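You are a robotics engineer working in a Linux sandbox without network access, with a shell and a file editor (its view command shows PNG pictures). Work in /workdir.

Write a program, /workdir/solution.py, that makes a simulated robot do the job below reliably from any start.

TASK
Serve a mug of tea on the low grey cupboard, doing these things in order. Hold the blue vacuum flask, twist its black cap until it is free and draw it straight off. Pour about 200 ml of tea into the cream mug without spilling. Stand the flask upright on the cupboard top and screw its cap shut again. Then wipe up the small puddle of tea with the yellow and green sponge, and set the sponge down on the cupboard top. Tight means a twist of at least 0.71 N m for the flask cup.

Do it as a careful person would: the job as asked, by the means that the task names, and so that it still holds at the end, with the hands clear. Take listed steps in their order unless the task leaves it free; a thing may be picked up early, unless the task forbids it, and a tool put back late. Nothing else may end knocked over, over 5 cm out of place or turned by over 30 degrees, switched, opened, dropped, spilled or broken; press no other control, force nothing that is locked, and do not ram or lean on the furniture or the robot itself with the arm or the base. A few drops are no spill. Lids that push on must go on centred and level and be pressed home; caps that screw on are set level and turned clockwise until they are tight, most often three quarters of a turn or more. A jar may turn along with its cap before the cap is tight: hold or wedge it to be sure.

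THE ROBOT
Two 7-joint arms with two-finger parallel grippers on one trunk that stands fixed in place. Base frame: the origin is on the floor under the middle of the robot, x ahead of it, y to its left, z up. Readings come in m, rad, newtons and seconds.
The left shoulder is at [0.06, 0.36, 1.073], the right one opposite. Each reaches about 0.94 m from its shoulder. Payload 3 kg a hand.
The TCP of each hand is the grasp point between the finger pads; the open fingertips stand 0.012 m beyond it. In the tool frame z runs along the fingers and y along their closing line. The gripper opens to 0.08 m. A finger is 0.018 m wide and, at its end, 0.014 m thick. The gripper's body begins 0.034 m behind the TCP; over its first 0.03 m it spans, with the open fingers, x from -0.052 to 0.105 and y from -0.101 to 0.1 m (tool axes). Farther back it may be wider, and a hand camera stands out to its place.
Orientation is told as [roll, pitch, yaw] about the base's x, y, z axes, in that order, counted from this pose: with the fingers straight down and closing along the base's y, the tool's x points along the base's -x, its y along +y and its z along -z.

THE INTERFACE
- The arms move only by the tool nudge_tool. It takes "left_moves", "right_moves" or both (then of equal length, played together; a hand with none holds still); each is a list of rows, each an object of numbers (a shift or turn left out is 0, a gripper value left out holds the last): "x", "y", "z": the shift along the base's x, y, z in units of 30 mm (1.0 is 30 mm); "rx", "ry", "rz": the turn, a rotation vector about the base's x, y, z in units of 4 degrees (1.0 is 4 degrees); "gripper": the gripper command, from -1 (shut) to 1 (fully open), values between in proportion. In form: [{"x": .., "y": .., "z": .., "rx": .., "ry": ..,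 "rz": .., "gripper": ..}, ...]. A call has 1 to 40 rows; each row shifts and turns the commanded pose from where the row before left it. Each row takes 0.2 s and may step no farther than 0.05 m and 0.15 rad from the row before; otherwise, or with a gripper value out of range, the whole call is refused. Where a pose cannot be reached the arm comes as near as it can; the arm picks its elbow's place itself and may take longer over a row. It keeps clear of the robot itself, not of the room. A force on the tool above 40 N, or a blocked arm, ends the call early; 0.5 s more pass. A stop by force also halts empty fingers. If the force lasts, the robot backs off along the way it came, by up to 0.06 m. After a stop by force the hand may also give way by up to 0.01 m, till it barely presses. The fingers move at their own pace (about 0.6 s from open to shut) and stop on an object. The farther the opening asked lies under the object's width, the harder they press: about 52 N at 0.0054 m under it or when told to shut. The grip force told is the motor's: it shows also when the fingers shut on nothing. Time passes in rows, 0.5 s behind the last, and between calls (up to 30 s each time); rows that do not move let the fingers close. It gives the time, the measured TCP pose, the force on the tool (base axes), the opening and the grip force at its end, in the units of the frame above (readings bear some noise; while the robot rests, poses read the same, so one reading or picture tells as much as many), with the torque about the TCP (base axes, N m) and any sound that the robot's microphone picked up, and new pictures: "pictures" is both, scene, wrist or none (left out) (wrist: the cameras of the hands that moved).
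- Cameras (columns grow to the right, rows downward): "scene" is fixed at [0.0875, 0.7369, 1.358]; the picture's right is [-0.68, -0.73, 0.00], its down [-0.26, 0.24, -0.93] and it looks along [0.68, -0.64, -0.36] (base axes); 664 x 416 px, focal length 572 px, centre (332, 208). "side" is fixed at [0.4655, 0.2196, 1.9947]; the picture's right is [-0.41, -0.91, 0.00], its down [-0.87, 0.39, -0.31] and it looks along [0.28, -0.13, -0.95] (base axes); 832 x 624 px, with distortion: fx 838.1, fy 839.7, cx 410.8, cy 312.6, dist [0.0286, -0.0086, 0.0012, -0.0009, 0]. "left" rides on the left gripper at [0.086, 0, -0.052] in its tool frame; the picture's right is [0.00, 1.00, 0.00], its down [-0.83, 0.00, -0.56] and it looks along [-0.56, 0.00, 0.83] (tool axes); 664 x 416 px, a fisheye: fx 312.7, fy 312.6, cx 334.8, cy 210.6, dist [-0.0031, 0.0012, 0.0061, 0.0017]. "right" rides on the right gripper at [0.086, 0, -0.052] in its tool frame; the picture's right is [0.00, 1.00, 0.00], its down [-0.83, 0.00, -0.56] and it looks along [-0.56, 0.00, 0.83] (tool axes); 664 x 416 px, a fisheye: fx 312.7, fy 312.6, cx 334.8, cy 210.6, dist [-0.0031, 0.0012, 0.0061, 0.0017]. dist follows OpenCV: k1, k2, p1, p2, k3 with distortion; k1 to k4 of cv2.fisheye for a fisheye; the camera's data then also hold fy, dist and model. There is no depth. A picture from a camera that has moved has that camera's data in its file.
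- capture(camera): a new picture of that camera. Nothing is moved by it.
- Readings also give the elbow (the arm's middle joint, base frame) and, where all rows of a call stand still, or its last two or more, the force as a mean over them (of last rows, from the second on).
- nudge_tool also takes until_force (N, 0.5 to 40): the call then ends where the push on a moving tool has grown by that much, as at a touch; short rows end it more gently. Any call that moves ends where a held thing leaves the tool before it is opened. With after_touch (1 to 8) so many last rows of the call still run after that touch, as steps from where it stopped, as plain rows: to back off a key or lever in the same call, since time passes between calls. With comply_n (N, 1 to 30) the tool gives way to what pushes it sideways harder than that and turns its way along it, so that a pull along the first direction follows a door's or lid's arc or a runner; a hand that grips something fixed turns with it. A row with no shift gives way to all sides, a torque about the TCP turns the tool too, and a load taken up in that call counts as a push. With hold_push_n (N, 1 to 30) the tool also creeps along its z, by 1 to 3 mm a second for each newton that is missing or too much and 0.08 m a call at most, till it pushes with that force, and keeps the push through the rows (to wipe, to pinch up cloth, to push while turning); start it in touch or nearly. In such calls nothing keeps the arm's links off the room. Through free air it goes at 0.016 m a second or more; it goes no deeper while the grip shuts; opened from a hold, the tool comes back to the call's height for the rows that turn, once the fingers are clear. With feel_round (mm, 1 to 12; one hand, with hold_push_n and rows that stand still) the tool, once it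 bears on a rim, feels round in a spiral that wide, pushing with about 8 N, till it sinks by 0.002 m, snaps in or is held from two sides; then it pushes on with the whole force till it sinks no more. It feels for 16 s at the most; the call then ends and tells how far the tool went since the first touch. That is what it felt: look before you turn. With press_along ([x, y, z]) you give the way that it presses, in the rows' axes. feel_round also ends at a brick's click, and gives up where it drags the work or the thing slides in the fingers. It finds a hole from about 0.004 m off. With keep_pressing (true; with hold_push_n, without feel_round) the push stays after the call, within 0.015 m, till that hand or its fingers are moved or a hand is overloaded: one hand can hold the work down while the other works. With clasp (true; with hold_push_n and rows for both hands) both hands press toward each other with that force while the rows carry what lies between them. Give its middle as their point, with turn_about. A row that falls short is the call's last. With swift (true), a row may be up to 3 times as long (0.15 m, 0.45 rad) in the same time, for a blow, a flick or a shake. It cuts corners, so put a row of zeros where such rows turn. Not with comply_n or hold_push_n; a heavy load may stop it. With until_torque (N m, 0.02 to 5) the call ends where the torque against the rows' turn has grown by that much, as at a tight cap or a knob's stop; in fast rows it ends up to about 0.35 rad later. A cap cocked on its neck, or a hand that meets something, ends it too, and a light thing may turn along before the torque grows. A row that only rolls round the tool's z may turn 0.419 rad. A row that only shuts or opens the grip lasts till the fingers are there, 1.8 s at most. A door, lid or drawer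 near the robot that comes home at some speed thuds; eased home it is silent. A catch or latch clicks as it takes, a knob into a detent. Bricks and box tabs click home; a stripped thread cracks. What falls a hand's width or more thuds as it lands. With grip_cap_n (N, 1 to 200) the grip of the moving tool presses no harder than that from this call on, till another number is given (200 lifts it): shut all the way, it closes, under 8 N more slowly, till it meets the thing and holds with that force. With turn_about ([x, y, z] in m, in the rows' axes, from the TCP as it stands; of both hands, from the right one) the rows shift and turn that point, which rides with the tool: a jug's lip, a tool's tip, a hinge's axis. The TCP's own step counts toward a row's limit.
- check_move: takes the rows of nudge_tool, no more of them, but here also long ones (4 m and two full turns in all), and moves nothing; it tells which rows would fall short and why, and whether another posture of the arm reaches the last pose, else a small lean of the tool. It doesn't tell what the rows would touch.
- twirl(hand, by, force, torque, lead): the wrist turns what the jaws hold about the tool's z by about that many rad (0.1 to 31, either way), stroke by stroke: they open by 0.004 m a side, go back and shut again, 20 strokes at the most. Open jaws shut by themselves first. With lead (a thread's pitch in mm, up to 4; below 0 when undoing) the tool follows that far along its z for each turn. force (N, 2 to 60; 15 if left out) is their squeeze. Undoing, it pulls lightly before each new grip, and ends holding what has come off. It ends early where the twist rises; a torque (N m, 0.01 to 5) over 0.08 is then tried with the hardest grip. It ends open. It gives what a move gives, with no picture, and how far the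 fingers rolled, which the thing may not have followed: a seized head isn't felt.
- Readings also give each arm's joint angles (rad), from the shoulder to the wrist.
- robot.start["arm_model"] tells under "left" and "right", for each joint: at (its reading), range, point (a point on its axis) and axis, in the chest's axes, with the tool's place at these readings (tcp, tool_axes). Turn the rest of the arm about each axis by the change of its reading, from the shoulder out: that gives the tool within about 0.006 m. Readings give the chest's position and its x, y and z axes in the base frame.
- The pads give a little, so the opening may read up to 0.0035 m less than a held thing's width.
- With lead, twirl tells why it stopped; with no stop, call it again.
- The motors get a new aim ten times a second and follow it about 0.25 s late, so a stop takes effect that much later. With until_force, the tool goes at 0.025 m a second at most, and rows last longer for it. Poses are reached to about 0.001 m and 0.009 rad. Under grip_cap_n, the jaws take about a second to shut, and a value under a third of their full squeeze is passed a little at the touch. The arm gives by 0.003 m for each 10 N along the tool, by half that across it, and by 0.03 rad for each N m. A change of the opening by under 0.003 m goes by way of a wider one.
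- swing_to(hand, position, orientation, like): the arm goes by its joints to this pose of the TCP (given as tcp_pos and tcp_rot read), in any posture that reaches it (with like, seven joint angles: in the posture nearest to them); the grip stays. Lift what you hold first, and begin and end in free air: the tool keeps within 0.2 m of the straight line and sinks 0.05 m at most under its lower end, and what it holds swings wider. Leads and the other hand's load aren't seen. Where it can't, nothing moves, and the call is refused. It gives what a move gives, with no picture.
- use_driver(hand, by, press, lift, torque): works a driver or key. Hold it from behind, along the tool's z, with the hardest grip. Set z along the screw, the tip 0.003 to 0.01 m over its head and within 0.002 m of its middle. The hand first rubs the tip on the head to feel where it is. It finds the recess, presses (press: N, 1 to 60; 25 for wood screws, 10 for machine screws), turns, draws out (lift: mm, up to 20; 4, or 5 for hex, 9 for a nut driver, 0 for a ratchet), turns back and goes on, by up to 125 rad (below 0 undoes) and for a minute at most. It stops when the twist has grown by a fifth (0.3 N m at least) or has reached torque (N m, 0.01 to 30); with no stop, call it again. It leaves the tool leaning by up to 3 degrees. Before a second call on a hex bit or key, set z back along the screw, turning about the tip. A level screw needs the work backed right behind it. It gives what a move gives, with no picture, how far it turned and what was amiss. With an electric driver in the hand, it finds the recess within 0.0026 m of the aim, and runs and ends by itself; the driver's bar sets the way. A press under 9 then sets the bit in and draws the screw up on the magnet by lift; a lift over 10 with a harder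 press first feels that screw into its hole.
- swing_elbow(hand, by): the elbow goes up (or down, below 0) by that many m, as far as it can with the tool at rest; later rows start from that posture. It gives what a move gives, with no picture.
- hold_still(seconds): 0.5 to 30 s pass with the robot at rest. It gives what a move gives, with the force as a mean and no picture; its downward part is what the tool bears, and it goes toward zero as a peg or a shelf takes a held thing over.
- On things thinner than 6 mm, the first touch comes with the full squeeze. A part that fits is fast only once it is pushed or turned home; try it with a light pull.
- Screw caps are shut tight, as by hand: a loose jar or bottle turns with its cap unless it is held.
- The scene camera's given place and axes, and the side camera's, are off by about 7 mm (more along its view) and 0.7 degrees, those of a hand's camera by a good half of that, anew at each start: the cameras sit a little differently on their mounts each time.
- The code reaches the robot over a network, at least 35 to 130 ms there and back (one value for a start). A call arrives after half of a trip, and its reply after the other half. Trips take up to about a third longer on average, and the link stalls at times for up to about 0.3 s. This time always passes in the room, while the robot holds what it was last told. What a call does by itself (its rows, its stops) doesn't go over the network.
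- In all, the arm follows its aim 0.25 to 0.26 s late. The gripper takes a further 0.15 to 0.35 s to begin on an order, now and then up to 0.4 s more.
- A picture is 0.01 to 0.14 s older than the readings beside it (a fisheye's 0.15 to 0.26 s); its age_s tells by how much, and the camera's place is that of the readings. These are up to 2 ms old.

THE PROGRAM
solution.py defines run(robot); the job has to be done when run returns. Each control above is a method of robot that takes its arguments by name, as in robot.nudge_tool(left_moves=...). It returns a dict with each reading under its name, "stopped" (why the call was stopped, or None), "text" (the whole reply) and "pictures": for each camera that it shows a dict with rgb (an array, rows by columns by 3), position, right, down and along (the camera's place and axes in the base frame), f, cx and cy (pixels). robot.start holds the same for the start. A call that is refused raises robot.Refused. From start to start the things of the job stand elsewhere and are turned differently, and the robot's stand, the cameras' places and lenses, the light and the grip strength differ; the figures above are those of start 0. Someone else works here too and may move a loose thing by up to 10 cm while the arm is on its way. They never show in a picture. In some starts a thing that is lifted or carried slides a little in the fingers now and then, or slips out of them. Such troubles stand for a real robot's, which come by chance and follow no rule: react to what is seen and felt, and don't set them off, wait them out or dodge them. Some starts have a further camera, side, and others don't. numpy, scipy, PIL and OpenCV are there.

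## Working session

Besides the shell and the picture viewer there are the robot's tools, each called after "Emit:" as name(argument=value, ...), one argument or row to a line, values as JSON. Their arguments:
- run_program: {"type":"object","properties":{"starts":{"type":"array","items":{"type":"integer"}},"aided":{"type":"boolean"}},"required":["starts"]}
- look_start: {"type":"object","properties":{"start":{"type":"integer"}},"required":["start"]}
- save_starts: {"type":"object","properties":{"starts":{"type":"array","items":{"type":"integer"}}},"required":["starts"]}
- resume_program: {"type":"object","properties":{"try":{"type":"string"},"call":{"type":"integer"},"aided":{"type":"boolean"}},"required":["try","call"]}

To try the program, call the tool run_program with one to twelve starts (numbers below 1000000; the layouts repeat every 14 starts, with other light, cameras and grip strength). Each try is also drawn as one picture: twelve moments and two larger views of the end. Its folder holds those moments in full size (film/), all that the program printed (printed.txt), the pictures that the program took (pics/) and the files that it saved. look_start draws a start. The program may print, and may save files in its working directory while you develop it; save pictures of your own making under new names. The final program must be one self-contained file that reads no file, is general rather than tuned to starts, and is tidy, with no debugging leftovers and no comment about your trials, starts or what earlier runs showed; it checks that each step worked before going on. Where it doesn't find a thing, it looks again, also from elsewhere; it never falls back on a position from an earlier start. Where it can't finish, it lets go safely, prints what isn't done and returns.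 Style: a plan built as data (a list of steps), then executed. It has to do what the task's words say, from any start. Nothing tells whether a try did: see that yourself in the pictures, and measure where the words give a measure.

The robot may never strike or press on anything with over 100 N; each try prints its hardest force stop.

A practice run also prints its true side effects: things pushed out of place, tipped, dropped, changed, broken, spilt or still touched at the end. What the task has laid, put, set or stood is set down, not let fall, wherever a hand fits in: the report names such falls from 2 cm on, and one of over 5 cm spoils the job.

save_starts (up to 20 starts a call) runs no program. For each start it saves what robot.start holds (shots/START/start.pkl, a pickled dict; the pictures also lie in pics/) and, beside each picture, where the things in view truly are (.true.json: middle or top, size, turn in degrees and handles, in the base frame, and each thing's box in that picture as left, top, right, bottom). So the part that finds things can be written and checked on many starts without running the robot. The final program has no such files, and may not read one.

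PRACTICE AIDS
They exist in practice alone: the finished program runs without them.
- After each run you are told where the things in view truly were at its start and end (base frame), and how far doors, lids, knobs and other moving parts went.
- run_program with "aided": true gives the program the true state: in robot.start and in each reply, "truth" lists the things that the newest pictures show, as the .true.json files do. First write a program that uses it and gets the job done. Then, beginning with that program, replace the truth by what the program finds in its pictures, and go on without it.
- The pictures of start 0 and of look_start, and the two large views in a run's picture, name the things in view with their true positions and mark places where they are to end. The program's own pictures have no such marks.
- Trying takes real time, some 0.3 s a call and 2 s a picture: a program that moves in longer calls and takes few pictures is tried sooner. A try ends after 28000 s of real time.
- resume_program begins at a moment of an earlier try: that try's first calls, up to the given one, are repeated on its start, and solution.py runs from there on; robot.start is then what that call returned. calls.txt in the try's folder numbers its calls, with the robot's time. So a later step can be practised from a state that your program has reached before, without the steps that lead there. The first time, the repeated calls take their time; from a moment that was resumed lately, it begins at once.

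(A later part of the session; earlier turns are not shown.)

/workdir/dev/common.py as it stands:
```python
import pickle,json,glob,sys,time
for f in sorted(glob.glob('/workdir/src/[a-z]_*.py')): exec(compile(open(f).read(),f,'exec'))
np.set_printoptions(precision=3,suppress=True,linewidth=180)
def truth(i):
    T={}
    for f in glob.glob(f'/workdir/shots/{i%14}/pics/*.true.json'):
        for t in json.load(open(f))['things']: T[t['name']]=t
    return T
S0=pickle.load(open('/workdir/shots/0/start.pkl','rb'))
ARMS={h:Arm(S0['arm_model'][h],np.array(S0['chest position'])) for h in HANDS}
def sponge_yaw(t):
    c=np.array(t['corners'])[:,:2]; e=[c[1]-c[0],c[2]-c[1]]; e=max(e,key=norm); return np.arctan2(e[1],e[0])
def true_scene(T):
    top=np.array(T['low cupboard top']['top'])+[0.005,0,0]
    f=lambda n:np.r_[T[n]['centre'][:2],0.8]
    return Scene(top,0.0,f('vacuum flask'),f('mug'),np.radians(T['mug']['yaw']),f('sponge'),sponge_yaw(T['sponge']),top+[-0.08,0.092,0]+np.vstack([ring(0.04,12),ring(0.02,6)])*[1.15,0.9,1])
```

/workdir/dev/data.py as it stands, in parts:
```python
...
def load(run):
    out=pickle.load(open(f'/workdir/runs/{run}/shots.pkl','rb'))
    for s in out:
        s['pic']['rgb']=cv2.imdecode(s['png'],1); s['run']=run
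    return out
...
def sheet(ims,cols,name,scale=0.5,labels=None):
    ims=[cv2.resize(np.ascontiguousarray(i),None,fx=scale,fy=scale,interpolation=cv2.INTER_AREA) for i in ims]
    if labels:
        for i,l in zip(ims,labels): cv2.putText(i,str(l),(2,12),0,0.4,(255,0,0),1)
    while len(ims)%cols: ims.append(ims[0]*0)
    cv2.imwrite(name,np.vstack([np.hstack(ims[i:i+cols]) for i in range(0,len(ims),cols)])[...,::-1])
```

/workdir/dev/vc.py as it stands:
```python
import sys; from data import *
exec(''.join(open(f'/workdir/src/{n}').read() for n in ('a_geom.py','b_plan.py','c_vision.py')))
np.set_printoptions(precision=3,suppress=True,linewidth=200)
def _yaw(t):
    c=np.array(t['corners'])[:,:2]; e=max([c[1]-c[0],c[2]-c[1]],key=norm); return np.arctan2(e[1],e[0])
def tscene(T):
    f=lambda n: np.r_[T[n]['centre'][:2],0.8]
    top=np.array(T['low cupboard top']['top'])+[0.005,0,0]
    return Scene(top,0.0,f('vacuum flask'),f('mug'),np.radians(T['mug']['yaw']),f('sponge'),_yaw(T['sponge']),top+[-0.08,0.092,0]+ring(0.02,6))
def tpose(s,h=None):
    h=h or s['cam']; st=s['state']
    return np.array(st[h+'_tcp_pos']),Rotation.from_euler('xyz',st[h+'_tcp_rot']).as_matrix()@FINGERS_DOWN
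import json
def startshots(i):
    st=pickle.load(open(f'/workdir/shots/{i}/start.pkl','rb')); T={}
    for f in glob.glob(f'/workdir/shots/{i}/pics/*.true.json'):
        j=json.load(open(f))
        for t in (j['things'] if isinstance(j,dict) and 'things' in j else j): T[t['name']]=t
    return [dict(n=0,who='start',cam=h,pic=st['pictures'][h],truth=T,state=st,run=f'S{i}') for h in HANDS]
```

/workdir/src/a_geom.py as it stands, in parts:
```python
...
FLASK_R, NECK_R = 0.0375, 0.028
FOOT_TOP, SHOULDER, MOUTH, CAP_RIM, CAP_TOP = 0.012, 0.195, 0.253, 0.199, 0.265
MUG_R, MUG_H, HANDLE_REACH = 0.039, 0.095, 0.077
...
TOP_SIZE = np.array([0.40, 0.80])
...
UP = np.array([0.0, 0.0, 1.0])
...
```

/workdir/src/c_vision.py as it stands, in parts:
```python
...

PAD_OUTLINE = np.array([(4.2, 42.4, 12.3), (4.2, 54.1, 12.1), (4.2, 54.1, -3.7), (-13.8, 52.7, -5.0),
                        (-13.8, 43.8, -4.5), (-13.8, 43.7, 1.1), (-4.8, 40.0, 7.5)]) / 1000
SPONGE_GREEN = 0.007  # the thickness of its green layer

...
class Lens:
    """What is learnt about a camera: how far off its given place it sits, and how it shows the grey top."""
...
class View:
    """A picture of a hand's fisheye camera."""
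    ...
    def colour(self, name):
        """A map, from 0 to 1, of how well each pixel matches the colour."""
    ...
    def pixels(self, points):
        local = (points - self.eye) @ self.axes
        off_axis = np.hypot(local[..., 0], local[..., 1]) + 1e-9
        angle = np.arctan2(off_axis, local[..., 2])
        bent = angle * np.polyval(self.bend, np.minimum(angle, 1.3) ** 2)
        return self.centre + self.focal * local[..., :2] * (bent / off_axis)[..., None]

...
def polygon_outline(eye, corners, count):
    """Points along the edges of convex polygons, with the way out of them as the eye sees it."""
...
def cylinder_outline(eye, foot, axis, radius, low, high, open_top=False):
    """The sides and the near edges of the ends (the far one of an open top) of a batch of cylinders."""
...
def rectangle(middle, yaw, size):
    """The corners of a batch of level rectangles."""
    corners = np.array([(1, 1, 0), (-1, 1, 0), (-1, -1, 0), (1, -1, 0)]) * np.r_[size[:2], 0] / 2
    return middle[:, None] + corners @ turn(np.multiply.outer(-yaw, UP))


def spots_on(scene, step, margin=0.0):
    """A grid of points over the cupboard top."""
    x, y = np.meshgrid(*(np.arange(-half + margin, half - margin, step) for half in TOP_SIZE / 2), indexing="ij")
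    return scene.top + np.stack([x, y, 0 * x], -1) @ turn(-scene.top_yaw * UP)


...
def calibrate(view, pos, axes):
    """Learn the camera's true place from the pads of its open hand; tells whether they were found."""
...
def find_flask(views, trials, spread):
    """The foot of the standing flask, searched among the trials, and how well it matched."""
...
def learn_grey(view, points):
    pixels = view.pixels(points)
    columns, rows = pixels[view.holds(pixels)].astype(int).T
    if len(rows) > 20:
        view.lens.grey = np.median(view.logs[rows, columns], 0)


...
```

```bash
cd /workdir/dev; cat > w1.py <<'E'
from vc import *
S=load('009_start9')
print([(i,s['who'],s['cam']) for i,s in enumerate(S)])
sheet([s['pic']['rgb'] for s in S],5,'/workdir/z.png',0.45,[f"{i} {s['who']} {s['cam'][0]}" for i,s in enumerate(S)])
print({k:v for k,v in S[0]['pic'].items() if k!='rgb'})
E
python3 w1.py
```

```text
[(0, 'survey', 'right'), (1, 'survey', 'left'), (2, 'take_flask', 'left'), (3, 'close_on_flask', 'left'), (4, 'close_on_flask', 'left'), (5, 'close_on_flask', 'left'), (6, 'close_on_flask', 'left'), (7, 'stand_flask', 'left'), (8, 'close_on_flask', 'left'), (9, 'close_on_flask', 'left'), (10, 'open_cap', 'right'), (11, 'open_cap', 'right'), (12, 'open_cap', 'right'), (13, 'pour.view', 'right'), (14, 'pour.view', 'right'), (15, 'pour', 'left'), (16, 'pour', 'right'), (17, 'pour', 'left'), (18, 'pour', 'right'), (19, 'pour', 'left'), (20, 'pour', 'right'), (21, 'stand_flask', 'left'), (22, 'close_on_flask', 'left'), (23, 'close_on_flask', 'left'), (24, 'close_on_flask', 'left'), (25, 'shut_cap', 'right'), (26, 'release_flask', 'left'), (27, 'take_sponge.view', 'left'), (28, 'take_sponge', 'left'), (29, 'wipe', 'left'), (30, 'lay_sponge_down', 'left'), (31, 'lay_sponge_down.view',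 'left')]
{'position': array([ 0.524, -0.198,  1.395]), 'right': array([-0.003,  1.   , -0.003]), 'down': array([0.901, 0.003, 0.433]), 'along': array([ 0.433, -0.001, -0.901]), 'f': 312.7, 'cx': 334.8, 'cy': 210.6, 'fy': 312.6, 'dist': array([-0.003,  0.001,  0.006,  0.002]), 'model': 'fisheye', 'age_s': 0.223}
```

View /workdir/z.png

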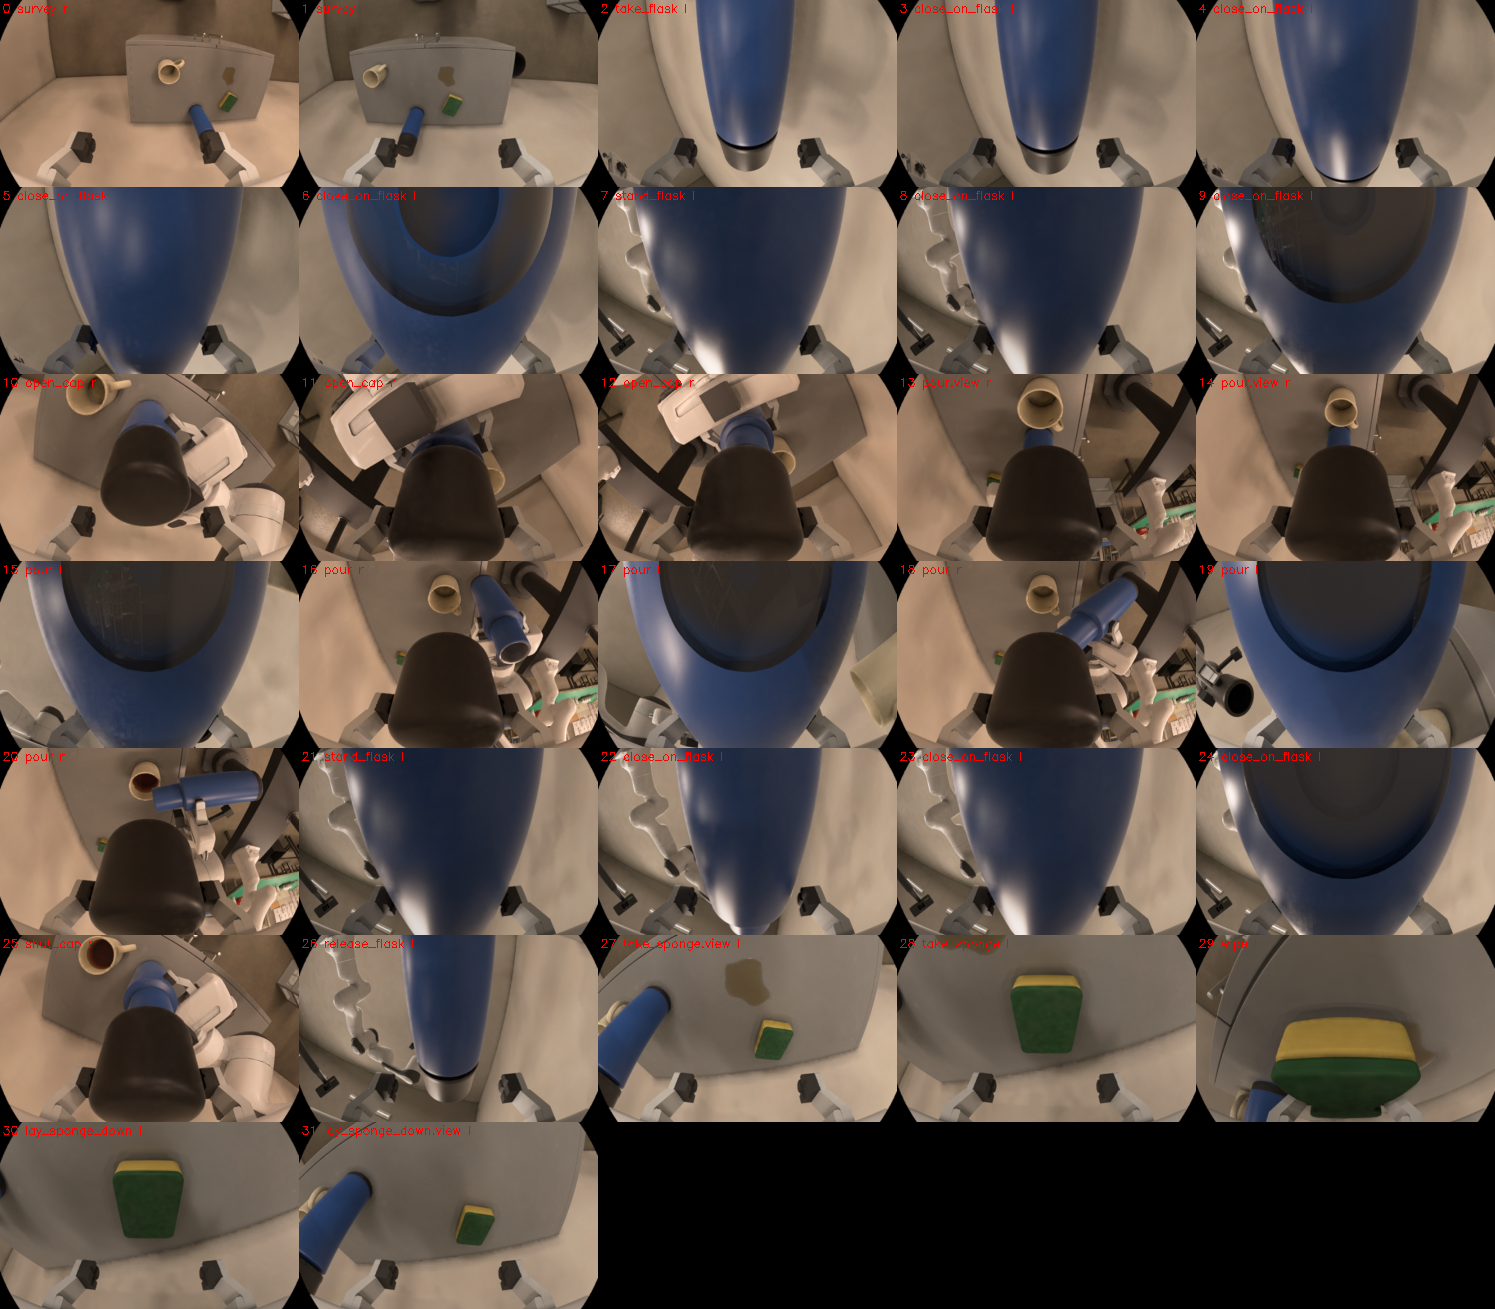

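```bash
cd /workdir/dev; cat > w2.py <<'E'
from vc import *
# pad shifts over all cameras, and close flask views in tool axes
sh=[]
for S in [load(r)[:2] for r in RUNS]+[startshots(i) for i in range(20)]:
    for s in S:
        v=View(s['pic'],Lens()); m=calibrate(v,*tpose(s)); sh.append(np.r_[(v.axes@v.lens.shift)@tpose(s)[1]*1000,m])
sh=np.array(sh); print('shift in tool axes mean',sh.mean(0),'sd',sh.std(0),'n',len(sh),'min match',sh[:,3].min())
for r in RUNS:
    S=load(r); L={}
    for s in S[:2]:
        v=View(s['pic'],Lens()); calibrate(v,*tpose(s)); T=tscene(s['truth']); learn_grey(v,spots_on(T,.02,.02)); L[s['cam']]=v.lens
    out=[]
    for s in S:
        if s['who'] in('take_flask','close_on_flask','release_flask','stand_flask'):
            p,R=tpose(s); f=np.r_[s['truth']['vacuum flask']['centre'][:2],.8]; back=(f-p)@R[:,2]-.003
            if back<.024: continue
            v=View(s['pic'],L[s['cam']]); e,q=find_flask([v],(f+[.004,-.003,0.005])[None],[.004]*3)
            out.append(f"{back*1000:.0f}:{np.round((e-f)@R*1000,1)} {q:.2f}")
    print(r[-7:],*out)
E
python3 w2.py
```

```text
shift in tool axes mean [ 3.079 -0.354 -3.12   0.914] sd [4.718 2.77  5.286 0.064] n 58 min match 0.7559478878974915
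start11 65:[ 4.6  2.  -2.4] 0.34 61:[ 4.1  0.9 -3.6] 0.35 29:[ 2.6  0.6 -3.4] 0.28 65:[ 3.4  0.9 -3.7] 0.33
_start0 65:[ 2.5  0.5 -4.2] 0.36 60:[ 1.1  0.5 -4.1] 0.36 29:[ 3.  -0.  -4.6] 0.34
_start1 64:[ 4.  -0.5 -2. ] 0.39 60:[ 6.  -1.  -2.7] 0.36 29:[ 3.7 -0.8 -3.2] 0.32
start13 65:[ 0.9 -1.4 -1.8] 0.37 60:[ 0.7 -1.2 -1.7] 0.37 31:[ 0. -1. -2.] 0.34 65:[ 0.6 -1.  -1.6] 0.38
_start3 65:[ 4.9 -0.  -3.2] 0.35 60:[ 4.4  0.2 -3.5] 0.35 30:[ 3.   0.8 -2.8] 0.28 64:[ 4.7  0.7 -3.4] 0.36
_start5 64:[ 2.7  0.8 -1.9] 0.34 61:[ 3.5  1.2 -2.3] 0.35 31:[ 2.5  1.7 -1.5] 0.28
_start6 65:[ 2.5 -0.9 -3.8] 0.33 60:[ 2.  -1.7 -5.1] 0.31 30:[ 2.7 -1.1 -5.6] 0.26 65:[ 2.8 -1.7 -4.7] 0.33
_start8 64:[ 6.3  0.3 -3.3] 0.38 60:[ 5.1  0.7 -3.8] 0.36 31:[ 4.2  0.9 -4.3] 0.31
_start9 65:[ 2.2 -1.2 -3.3] 0.38 61:[ 1.9 -1.1 -3. ] 0.35 30:[ 2.5 -0.1 -4.3] 0.34 30:[-0.9 -0.  -5.6] 0.18 70:[ 2.2 -0.9 -3.5] 0.30
```

```bash
cd /workdir/runs; for d in 013_*; do echo "== $d"; cut -c1-260 $d/printed.txt; done; grep -n "vacuum @" 009_start8/printed.txt | cut -c1-200 | head -40; tail -12 009_start8/printed.txt | cut -c1-200; ls 009_start8
```

```text
== 013_start109

== 013_start123

== 013_start137
EVENT vacuum flask r1 side3 t=49 z=1.026 [40. -0.  3.]->[45.  0.  3.] ax[-1.   -0.    0.01] tilt 0 w72.7 F[-0.1, 0.5, -8.2] stop None sound None
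== 013_start151
32 36s nudge r [ 0.73  -0.119  0.987] w79.8 F[-0.27 -0.14 -1.3 ] Tz-0.01 MOVED vacuum flask [ 0.73  -0.117  0.927]->[ 0.734 -0.116  0.926]
41 45s nudge r [ 0.735 -0.119  1.007] w71.7 F[-0.2 -1.8  3.6] Tz-0.03 flask c@[-26   1   9] t3 MOVED vacuum flask [ 0.735 -0.116  0.946]->[ 0.741 -0.112  0.928]
42 47s nudge r [ 0.735 -0.117  1.025] w71.6 F[-1.  -0.6 -7.4] Tz0.01 flask c@[-26   1   9] t3 MOVED vacuum flask [ 0.741 -0.112  0.928]->[ 0.741 -0.11   0.945]
43 48s nudge r [ 0.685 -0.117  1.025] w71.6 F[ 0.1  0.2 -7.7] Tz0.03 flask c@[-26   2  10] t3 MOVED vacuum flask [ 0.741 -0.11   0.945]->[ 0.691 -0.11   0.945]
44 49s nudge r [ 0.735 -0.118  1.024] w71.6 F[ 0.6 -0.4 -7.7] Tz-0.02 flask c@[-26   1   9] t3 MOVED vacuum flask [ 0.691 -0.11   0.945]->[ 0.741 -0.111  0.945]
45 50s nudge r [ 0.685 -0.117  1.026] w71.6 F[ 1.1  0.1 -7.1] Tz0.01 flask c@[-25   2   9] t3 MOVED vacuum flask [ 0.741 -0.111  0.945]->[ 0.691 -0.11   0.946]
46 52s nudge r [ 0.735 -0.118  1.025] w71.6 F[-0.1 -0.2 -7.5] Tz-0.04 flask c@[-26   2   9] t3 MOVED vacuum flask [ 0.691 -0.11   0.946]->[ 0.741 -0.111  0.945]
47 53s nudge r [ 0.685 -0.117  1.026] w71.6 F[-0.7  1.  -7.9] Tz0.01 flask c@[-25   2  10] t3 MOVED vacuum flask [ 0.741 -0.111  0.945]->[ 0.691 -0.11   0.946]
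48 54s nudge r [ 0.736 -0.117  1.026] w71.6 F[ 0.3 -0.5 -7.8] Tz-0.02 flask c@[-26   1  10] t3 MOVED vacuum flask [ 0.691 -0.11   0.946]->[ 0.742 -0.11   0.946]
49 55s nudge r [ 0.685 -0.117  1.025] w71.6 F[ 0.2 -0.8 -7.7] Tz0.03 flask c@[-26   1  10] t3 MOVED vacuum flask [ 0.742 -0.11   0.946]->[ 0.691 -0.109  0.945]
50 57s nudge r [ 0.734 -0.118  1.024] w71.6 F[ 0.2 -0.8 -7.9] Tz0.0 flask c@[-26   2  10] t3 MOVED vacuum flask [ 0.691 -0.109  0.945]->[ 0.74  -0.111  0.944]
51 59s nudge r [ 0.734 -0.118  1.008] w71.6 F[-0.2 -0.1 -4.9] Tz0.02 flask c@[-25   1  10] t3 MOVED vacuum flask [ 0.74  -0.111  0.944]->[ 0.74  -0.111  0.928] stopped in row 5 (right hand): the force
55 64s nudge r [ 0.718 -0.181  1.008] w79.9 F[-0.1  0.6  1.3] Tz0.04 MOVED vacuum flask [ 0.742 -0.112  0.927]->[ 0.746 -0.116  0.926]
EVENT vacuum flask r0 up0 t=20 z=0.987 [38.  1.  3.]->[60.  0.  2.] ax[-1. -0. -0.] tilt 0 w72.9 F[-0.4, 0.0, 3.1] stop None sound None
EVENT vacuum flask r1 up1 t=45 z=1.007 [39. -1.  3.]->[79. -5.  9.] ax[-1.    0.06  0.  ] tilt 3 w71.7 F[-0.2, -1.8, 3.6] stop None sound None
== 013_start165

== 013_start179

== 013_start25

== 013_start39

== 013_start53

== 013_start67
53 61s nudge r [ 0.732 -0.119  0.966] w79.8 F[ 0.06  0.22 -0.79] Tz-0.01 MOVED vacuum flask [ 0.733 -0.115  0.927]->[ 0.73  -0.113  0.926]
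EVENT vacuum flask r1 side3 t=51 z=1.024 [37. -0.  4.]->[40.  0.  3.] ax[-1. -0.  0.] tilt 0 w72.8 F[0.1, -0.4, -8.7] stop None sound None
== 013_start81
EVENT vacuum flask r1 side0 t=46 z=1.025 [38.  0.  3.]->[44. -0.  3.] ax[-1.    0.01  0.  ] tilt 1 w72.9 F[0.0, -0.3, -7.6] stop None sound None
== 013_start95
32 38s nudge r [ 0.731 -0.118  0.968] w80.2 F[-0.07  0.19 -2.23] Tz0.01 MOVED vacuum flask [ 0.731 -0.115  0.927]->[ 0.735 -0.116  0.926]
14:19 23s nudge l [ 0.83  -0.07   0.966] w72.6 F[-0.62  1.18  0.27] Tz0.02 vacuum @[39 -1  2] t0
15:20 24s hold_ l [ 0.83  -0.07   0.966] w72.6 F[-0.36  1.24 -0.03] Tz-0.02 vacuum @[39 -1  2] t0
16:21 28s nudge l [ 0.748 -0.222  0.99 ] w72.8 F[ 2.2  3.1 15.4] Tz0.02 vacuum @[61  4 -1] t6
    getattr(job, step)()
    ~~~~~~~~~~~~~~~~~~^^
  File "solution.py", line 823, in take_flask
    self.stand_flask()
    ~~~~~~~~~~~~~~~~^^
  File "solution.py", line 847, in stand_flask
    body.move(hand, np.vstack([path.pos[:-3], path.pos[-1] + 0.012 * UP]), path.axes[:-2])
    ~~~~~~~~~^^^^^^^^^^^^^^^^^^^^^^^^^^^^^^^^^^^^^^^^^^^^^^^^^^^^^^^^^^^^^^^^^^^^^^^^^^^^^
  File "solution.py", line 733, in move
    raise Failed(f"the {hand} hand fell short")
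<run_path>.Failed: the left hand fell short
END real 41s
calls.txt
film
film.png
pics
printed.txt
shots.pkl
solution.py
```

```bash
cd /workdir/dev; python3 - <<'E'
import re
p='/workdir/src/c_vision.py'; s=open(p).read()
old=s[s.index('PAD_OUTLINE = '):s.index('SPONGE_GREEN = ')]
s=s.replace(old,'''PAD_OUTLINE = np.array([(1.1, 42.4, 15.5), (1.1, 54.1, 15.3), (1.1, 54.1, -0.5), (-16.9, 52.7, -1.8),
                        (-16.9, 43.8, -1.3), (-16.9, 43.7, 4.3), (-7.9, 40.0, 10.7)]) / 1000
''')
open(p,'w').write(s)
E
sed -i "s/f('mug'),np.radians(T\['mug'\]\['yaw'\])/f('mug')-0.019*heading(np.radians(T['mug']['yaw'])),np.radians(T['mug']['yaw'])/" vc.py common.py
python3 w2.py; cat > w3.py <<'E'
from vc import *
ims=[]
for r in ['009_start5','009_start3']:
    for s in load(r)[:2]:
        v=View(s['pic'],Lens()); calibrate(v,*tpose(s)); T=tscene(s['truth']); learn_grey(v,spots_on(T,.02,.02))
        k=2
        for im in (s['pic']['rgb'],(np.dstack([v.colour('grey')]*3)*255).astype(np.uint8)):
            im=cv2.resize(im,None,fx=k,fy=k)
            P=[polygon_outline(v.eye,rectangle(T.top[None],np.zeros(1),TOP_SIZE),14)[0].reshape(-1,3),cylinder_outline(v.eye,T.mug[None],UP,MUG_R,0,MUG_H,True)[0][0]]
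            for u in v.pixels(np.vstack(P)): cv2.circle(im,tuple(np.round(u*k+(k-1)/2).astype(int)),1,(255,0,0),-1)
            c=v.pixels(T.top).astype(int); c[0]=np.clip(c[0],205,459)
            ims.append(im[40*k:300*k,(c[0]-205)*k:(c[0]+205)*k])
sheet(ims,2,'/workdir/z.png',.9)
E
python3 w3.py
```

```text
shift in tool axes mean [-0.022 -0.354  0.059  0.914] sd [4.718 2.77  5.275 0.065] n 58 min match 0.7559426426887512
start11 65:[1.2 1.9 1.1] 0.34 61:[ 1.   0.9 -0.3] 0.35 29:[-0.5  0.6 -0.2] 0.27 65:[ 0.3  0.9 -0.4] 0.33
_start0 65:[-1.6  0.6 -0.8] 0.36 60:[-2.   0.5 -0.9] 0.36 29:[-0.2 -0.  -1.4] 0.34
_start1 64:[ 0.9 -0.5  1.2] 0.39 60:[ 2.9 -1.   0.5] 0.36 29:[ 0.6 -0.8  0. ] 0.32
start13 65:[-2.3 -1.4  1.4] 0.37 60:[-2.4 -1.2  1.5] 0.37 31:[-3.1 -1.   1.2] 0.34 65:[-2.5 -1.   1.6] 0.38
_start3 65:[ 1.8 -0.  -0. ] 0.35 60:[ 1.3  0.2 -0.3] 0.35 30:[-0.1  0.8  0.4] 0.28 64:[ 1.6  0.7 -0.1] 0.36
_start5 64:[-0.4  0.8  1.3] 0.34 61:[0.3 1.2 0.9] 0.35 31:[-0.6  1.7  1.7] 0.28
_start6 65:[-0.6 -0.9 -0.6] 0.33 60:[ 1.2 -1.5 -2.9] 0.31 30:[ 0.3 -1.1 -2.7] 0.26 65:[-0.3 -1.7 -1.5] 0.33
_start8 64:[ 3.2  0.3 -0.1] 0.38 60:[ 2.   0.7 -0.6] 0.36 31:[ 1.1  0.9 -1.2] 0.31
_start9 65:[ 1.6 -1.  -1.5] 0.38 61:[ 1.8 -0.6 -1.4] 0.37 30:[ 1.   0.1 -1.6] 0.34 30:[ 4.4 -0.1 -2.3] 0.18 70:[ 2.3 -0.7 -2. ] 0.31
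```

View /workdir/z.png

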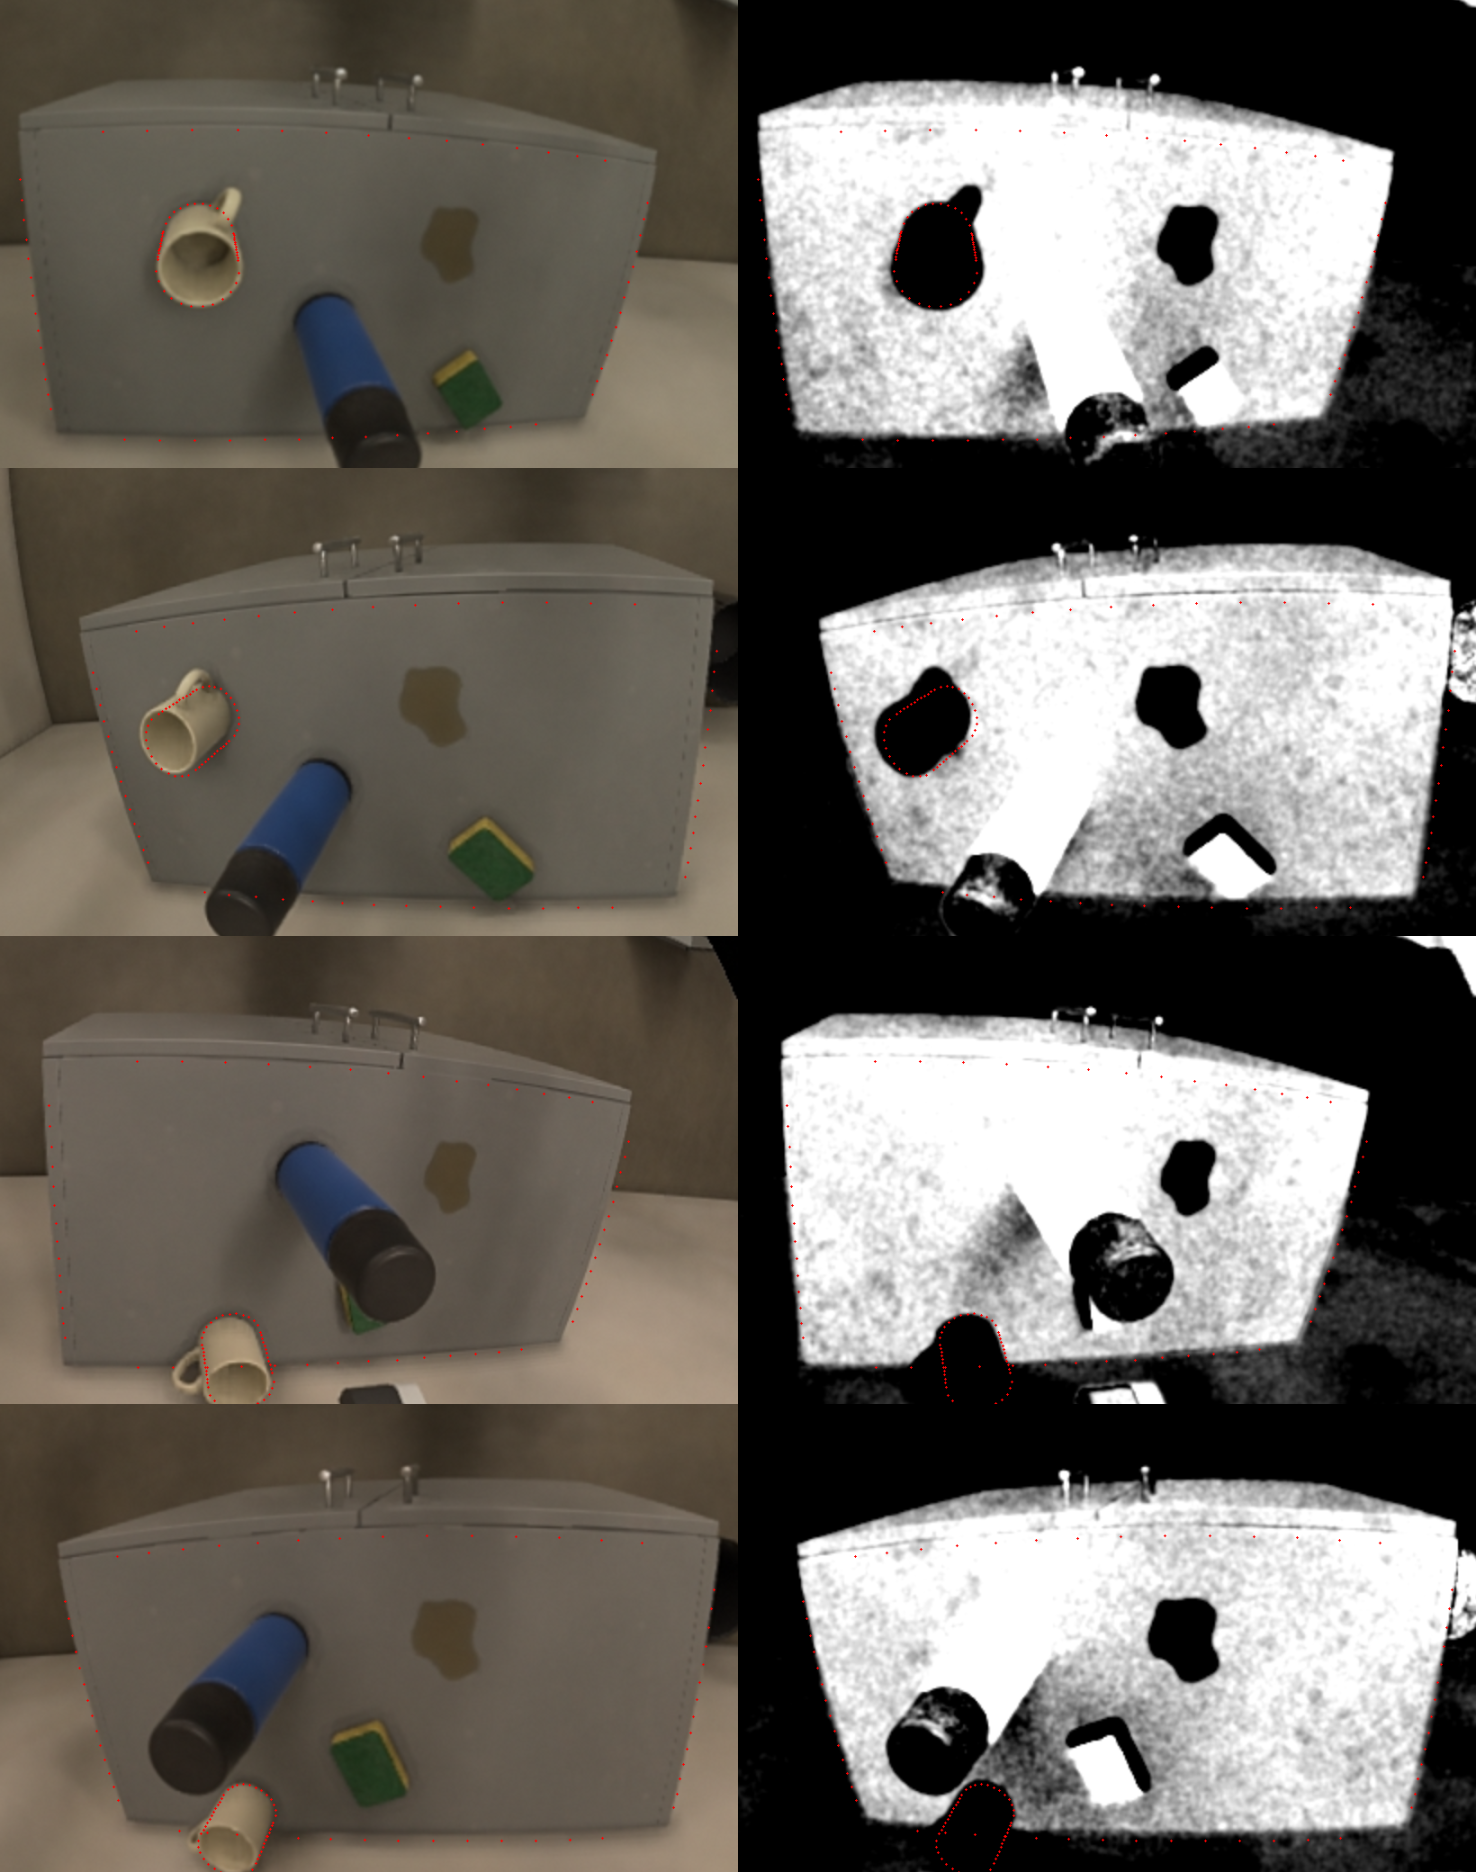

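```bash
cd /workdir/dev; cat > w4.py <<'E'
from vc import *
ims=[]
for r,idx in [('009_start6',2),('009_start13',2),('008_start11',2),('009_start5',2)]:
    S=load(r); L={}
    for s in S[:2]:
        v=View(s['pic'],Lens()); calibrate(v,*tpose(s)); T=tscene(s['truth']); learn_grey(v,spots_on(T,.02,.02)); L[s['cam']]=v.lens
    s=S[idx]; v=View(s['pic'],L[s['cam']]); T=tscene(s['truth']); p,R=tpose(s); k=2
    for im in (s['pic']['rgb'],(np.dstack([v.colour('blue')]*3)*255).astype(np.uint8)):
        im=cv2.resize(im,None,fx=k,fy=k)
        P=[cylinder_outline(v.eye,T.flask[None],UP,FLASK_R,FOOT_TOP,SHOULDER)[0][0], (p+np.vstack([PAD_OUTLINE,PAD_OUTLINE*[1,-1,1]])@R.T)]
        for u in v.pixels(np.vstack(P)): cv2.circle(im,tuple(np.round(u*k+(k-1)/2).astype(int)),2,(255,0,0),-1)
        ims.append(im[:,150*k:520*k])
sheet(ims,4,'/workdir/z.png',.65)
E
python3 w4.py
```

```text
(no output)
```

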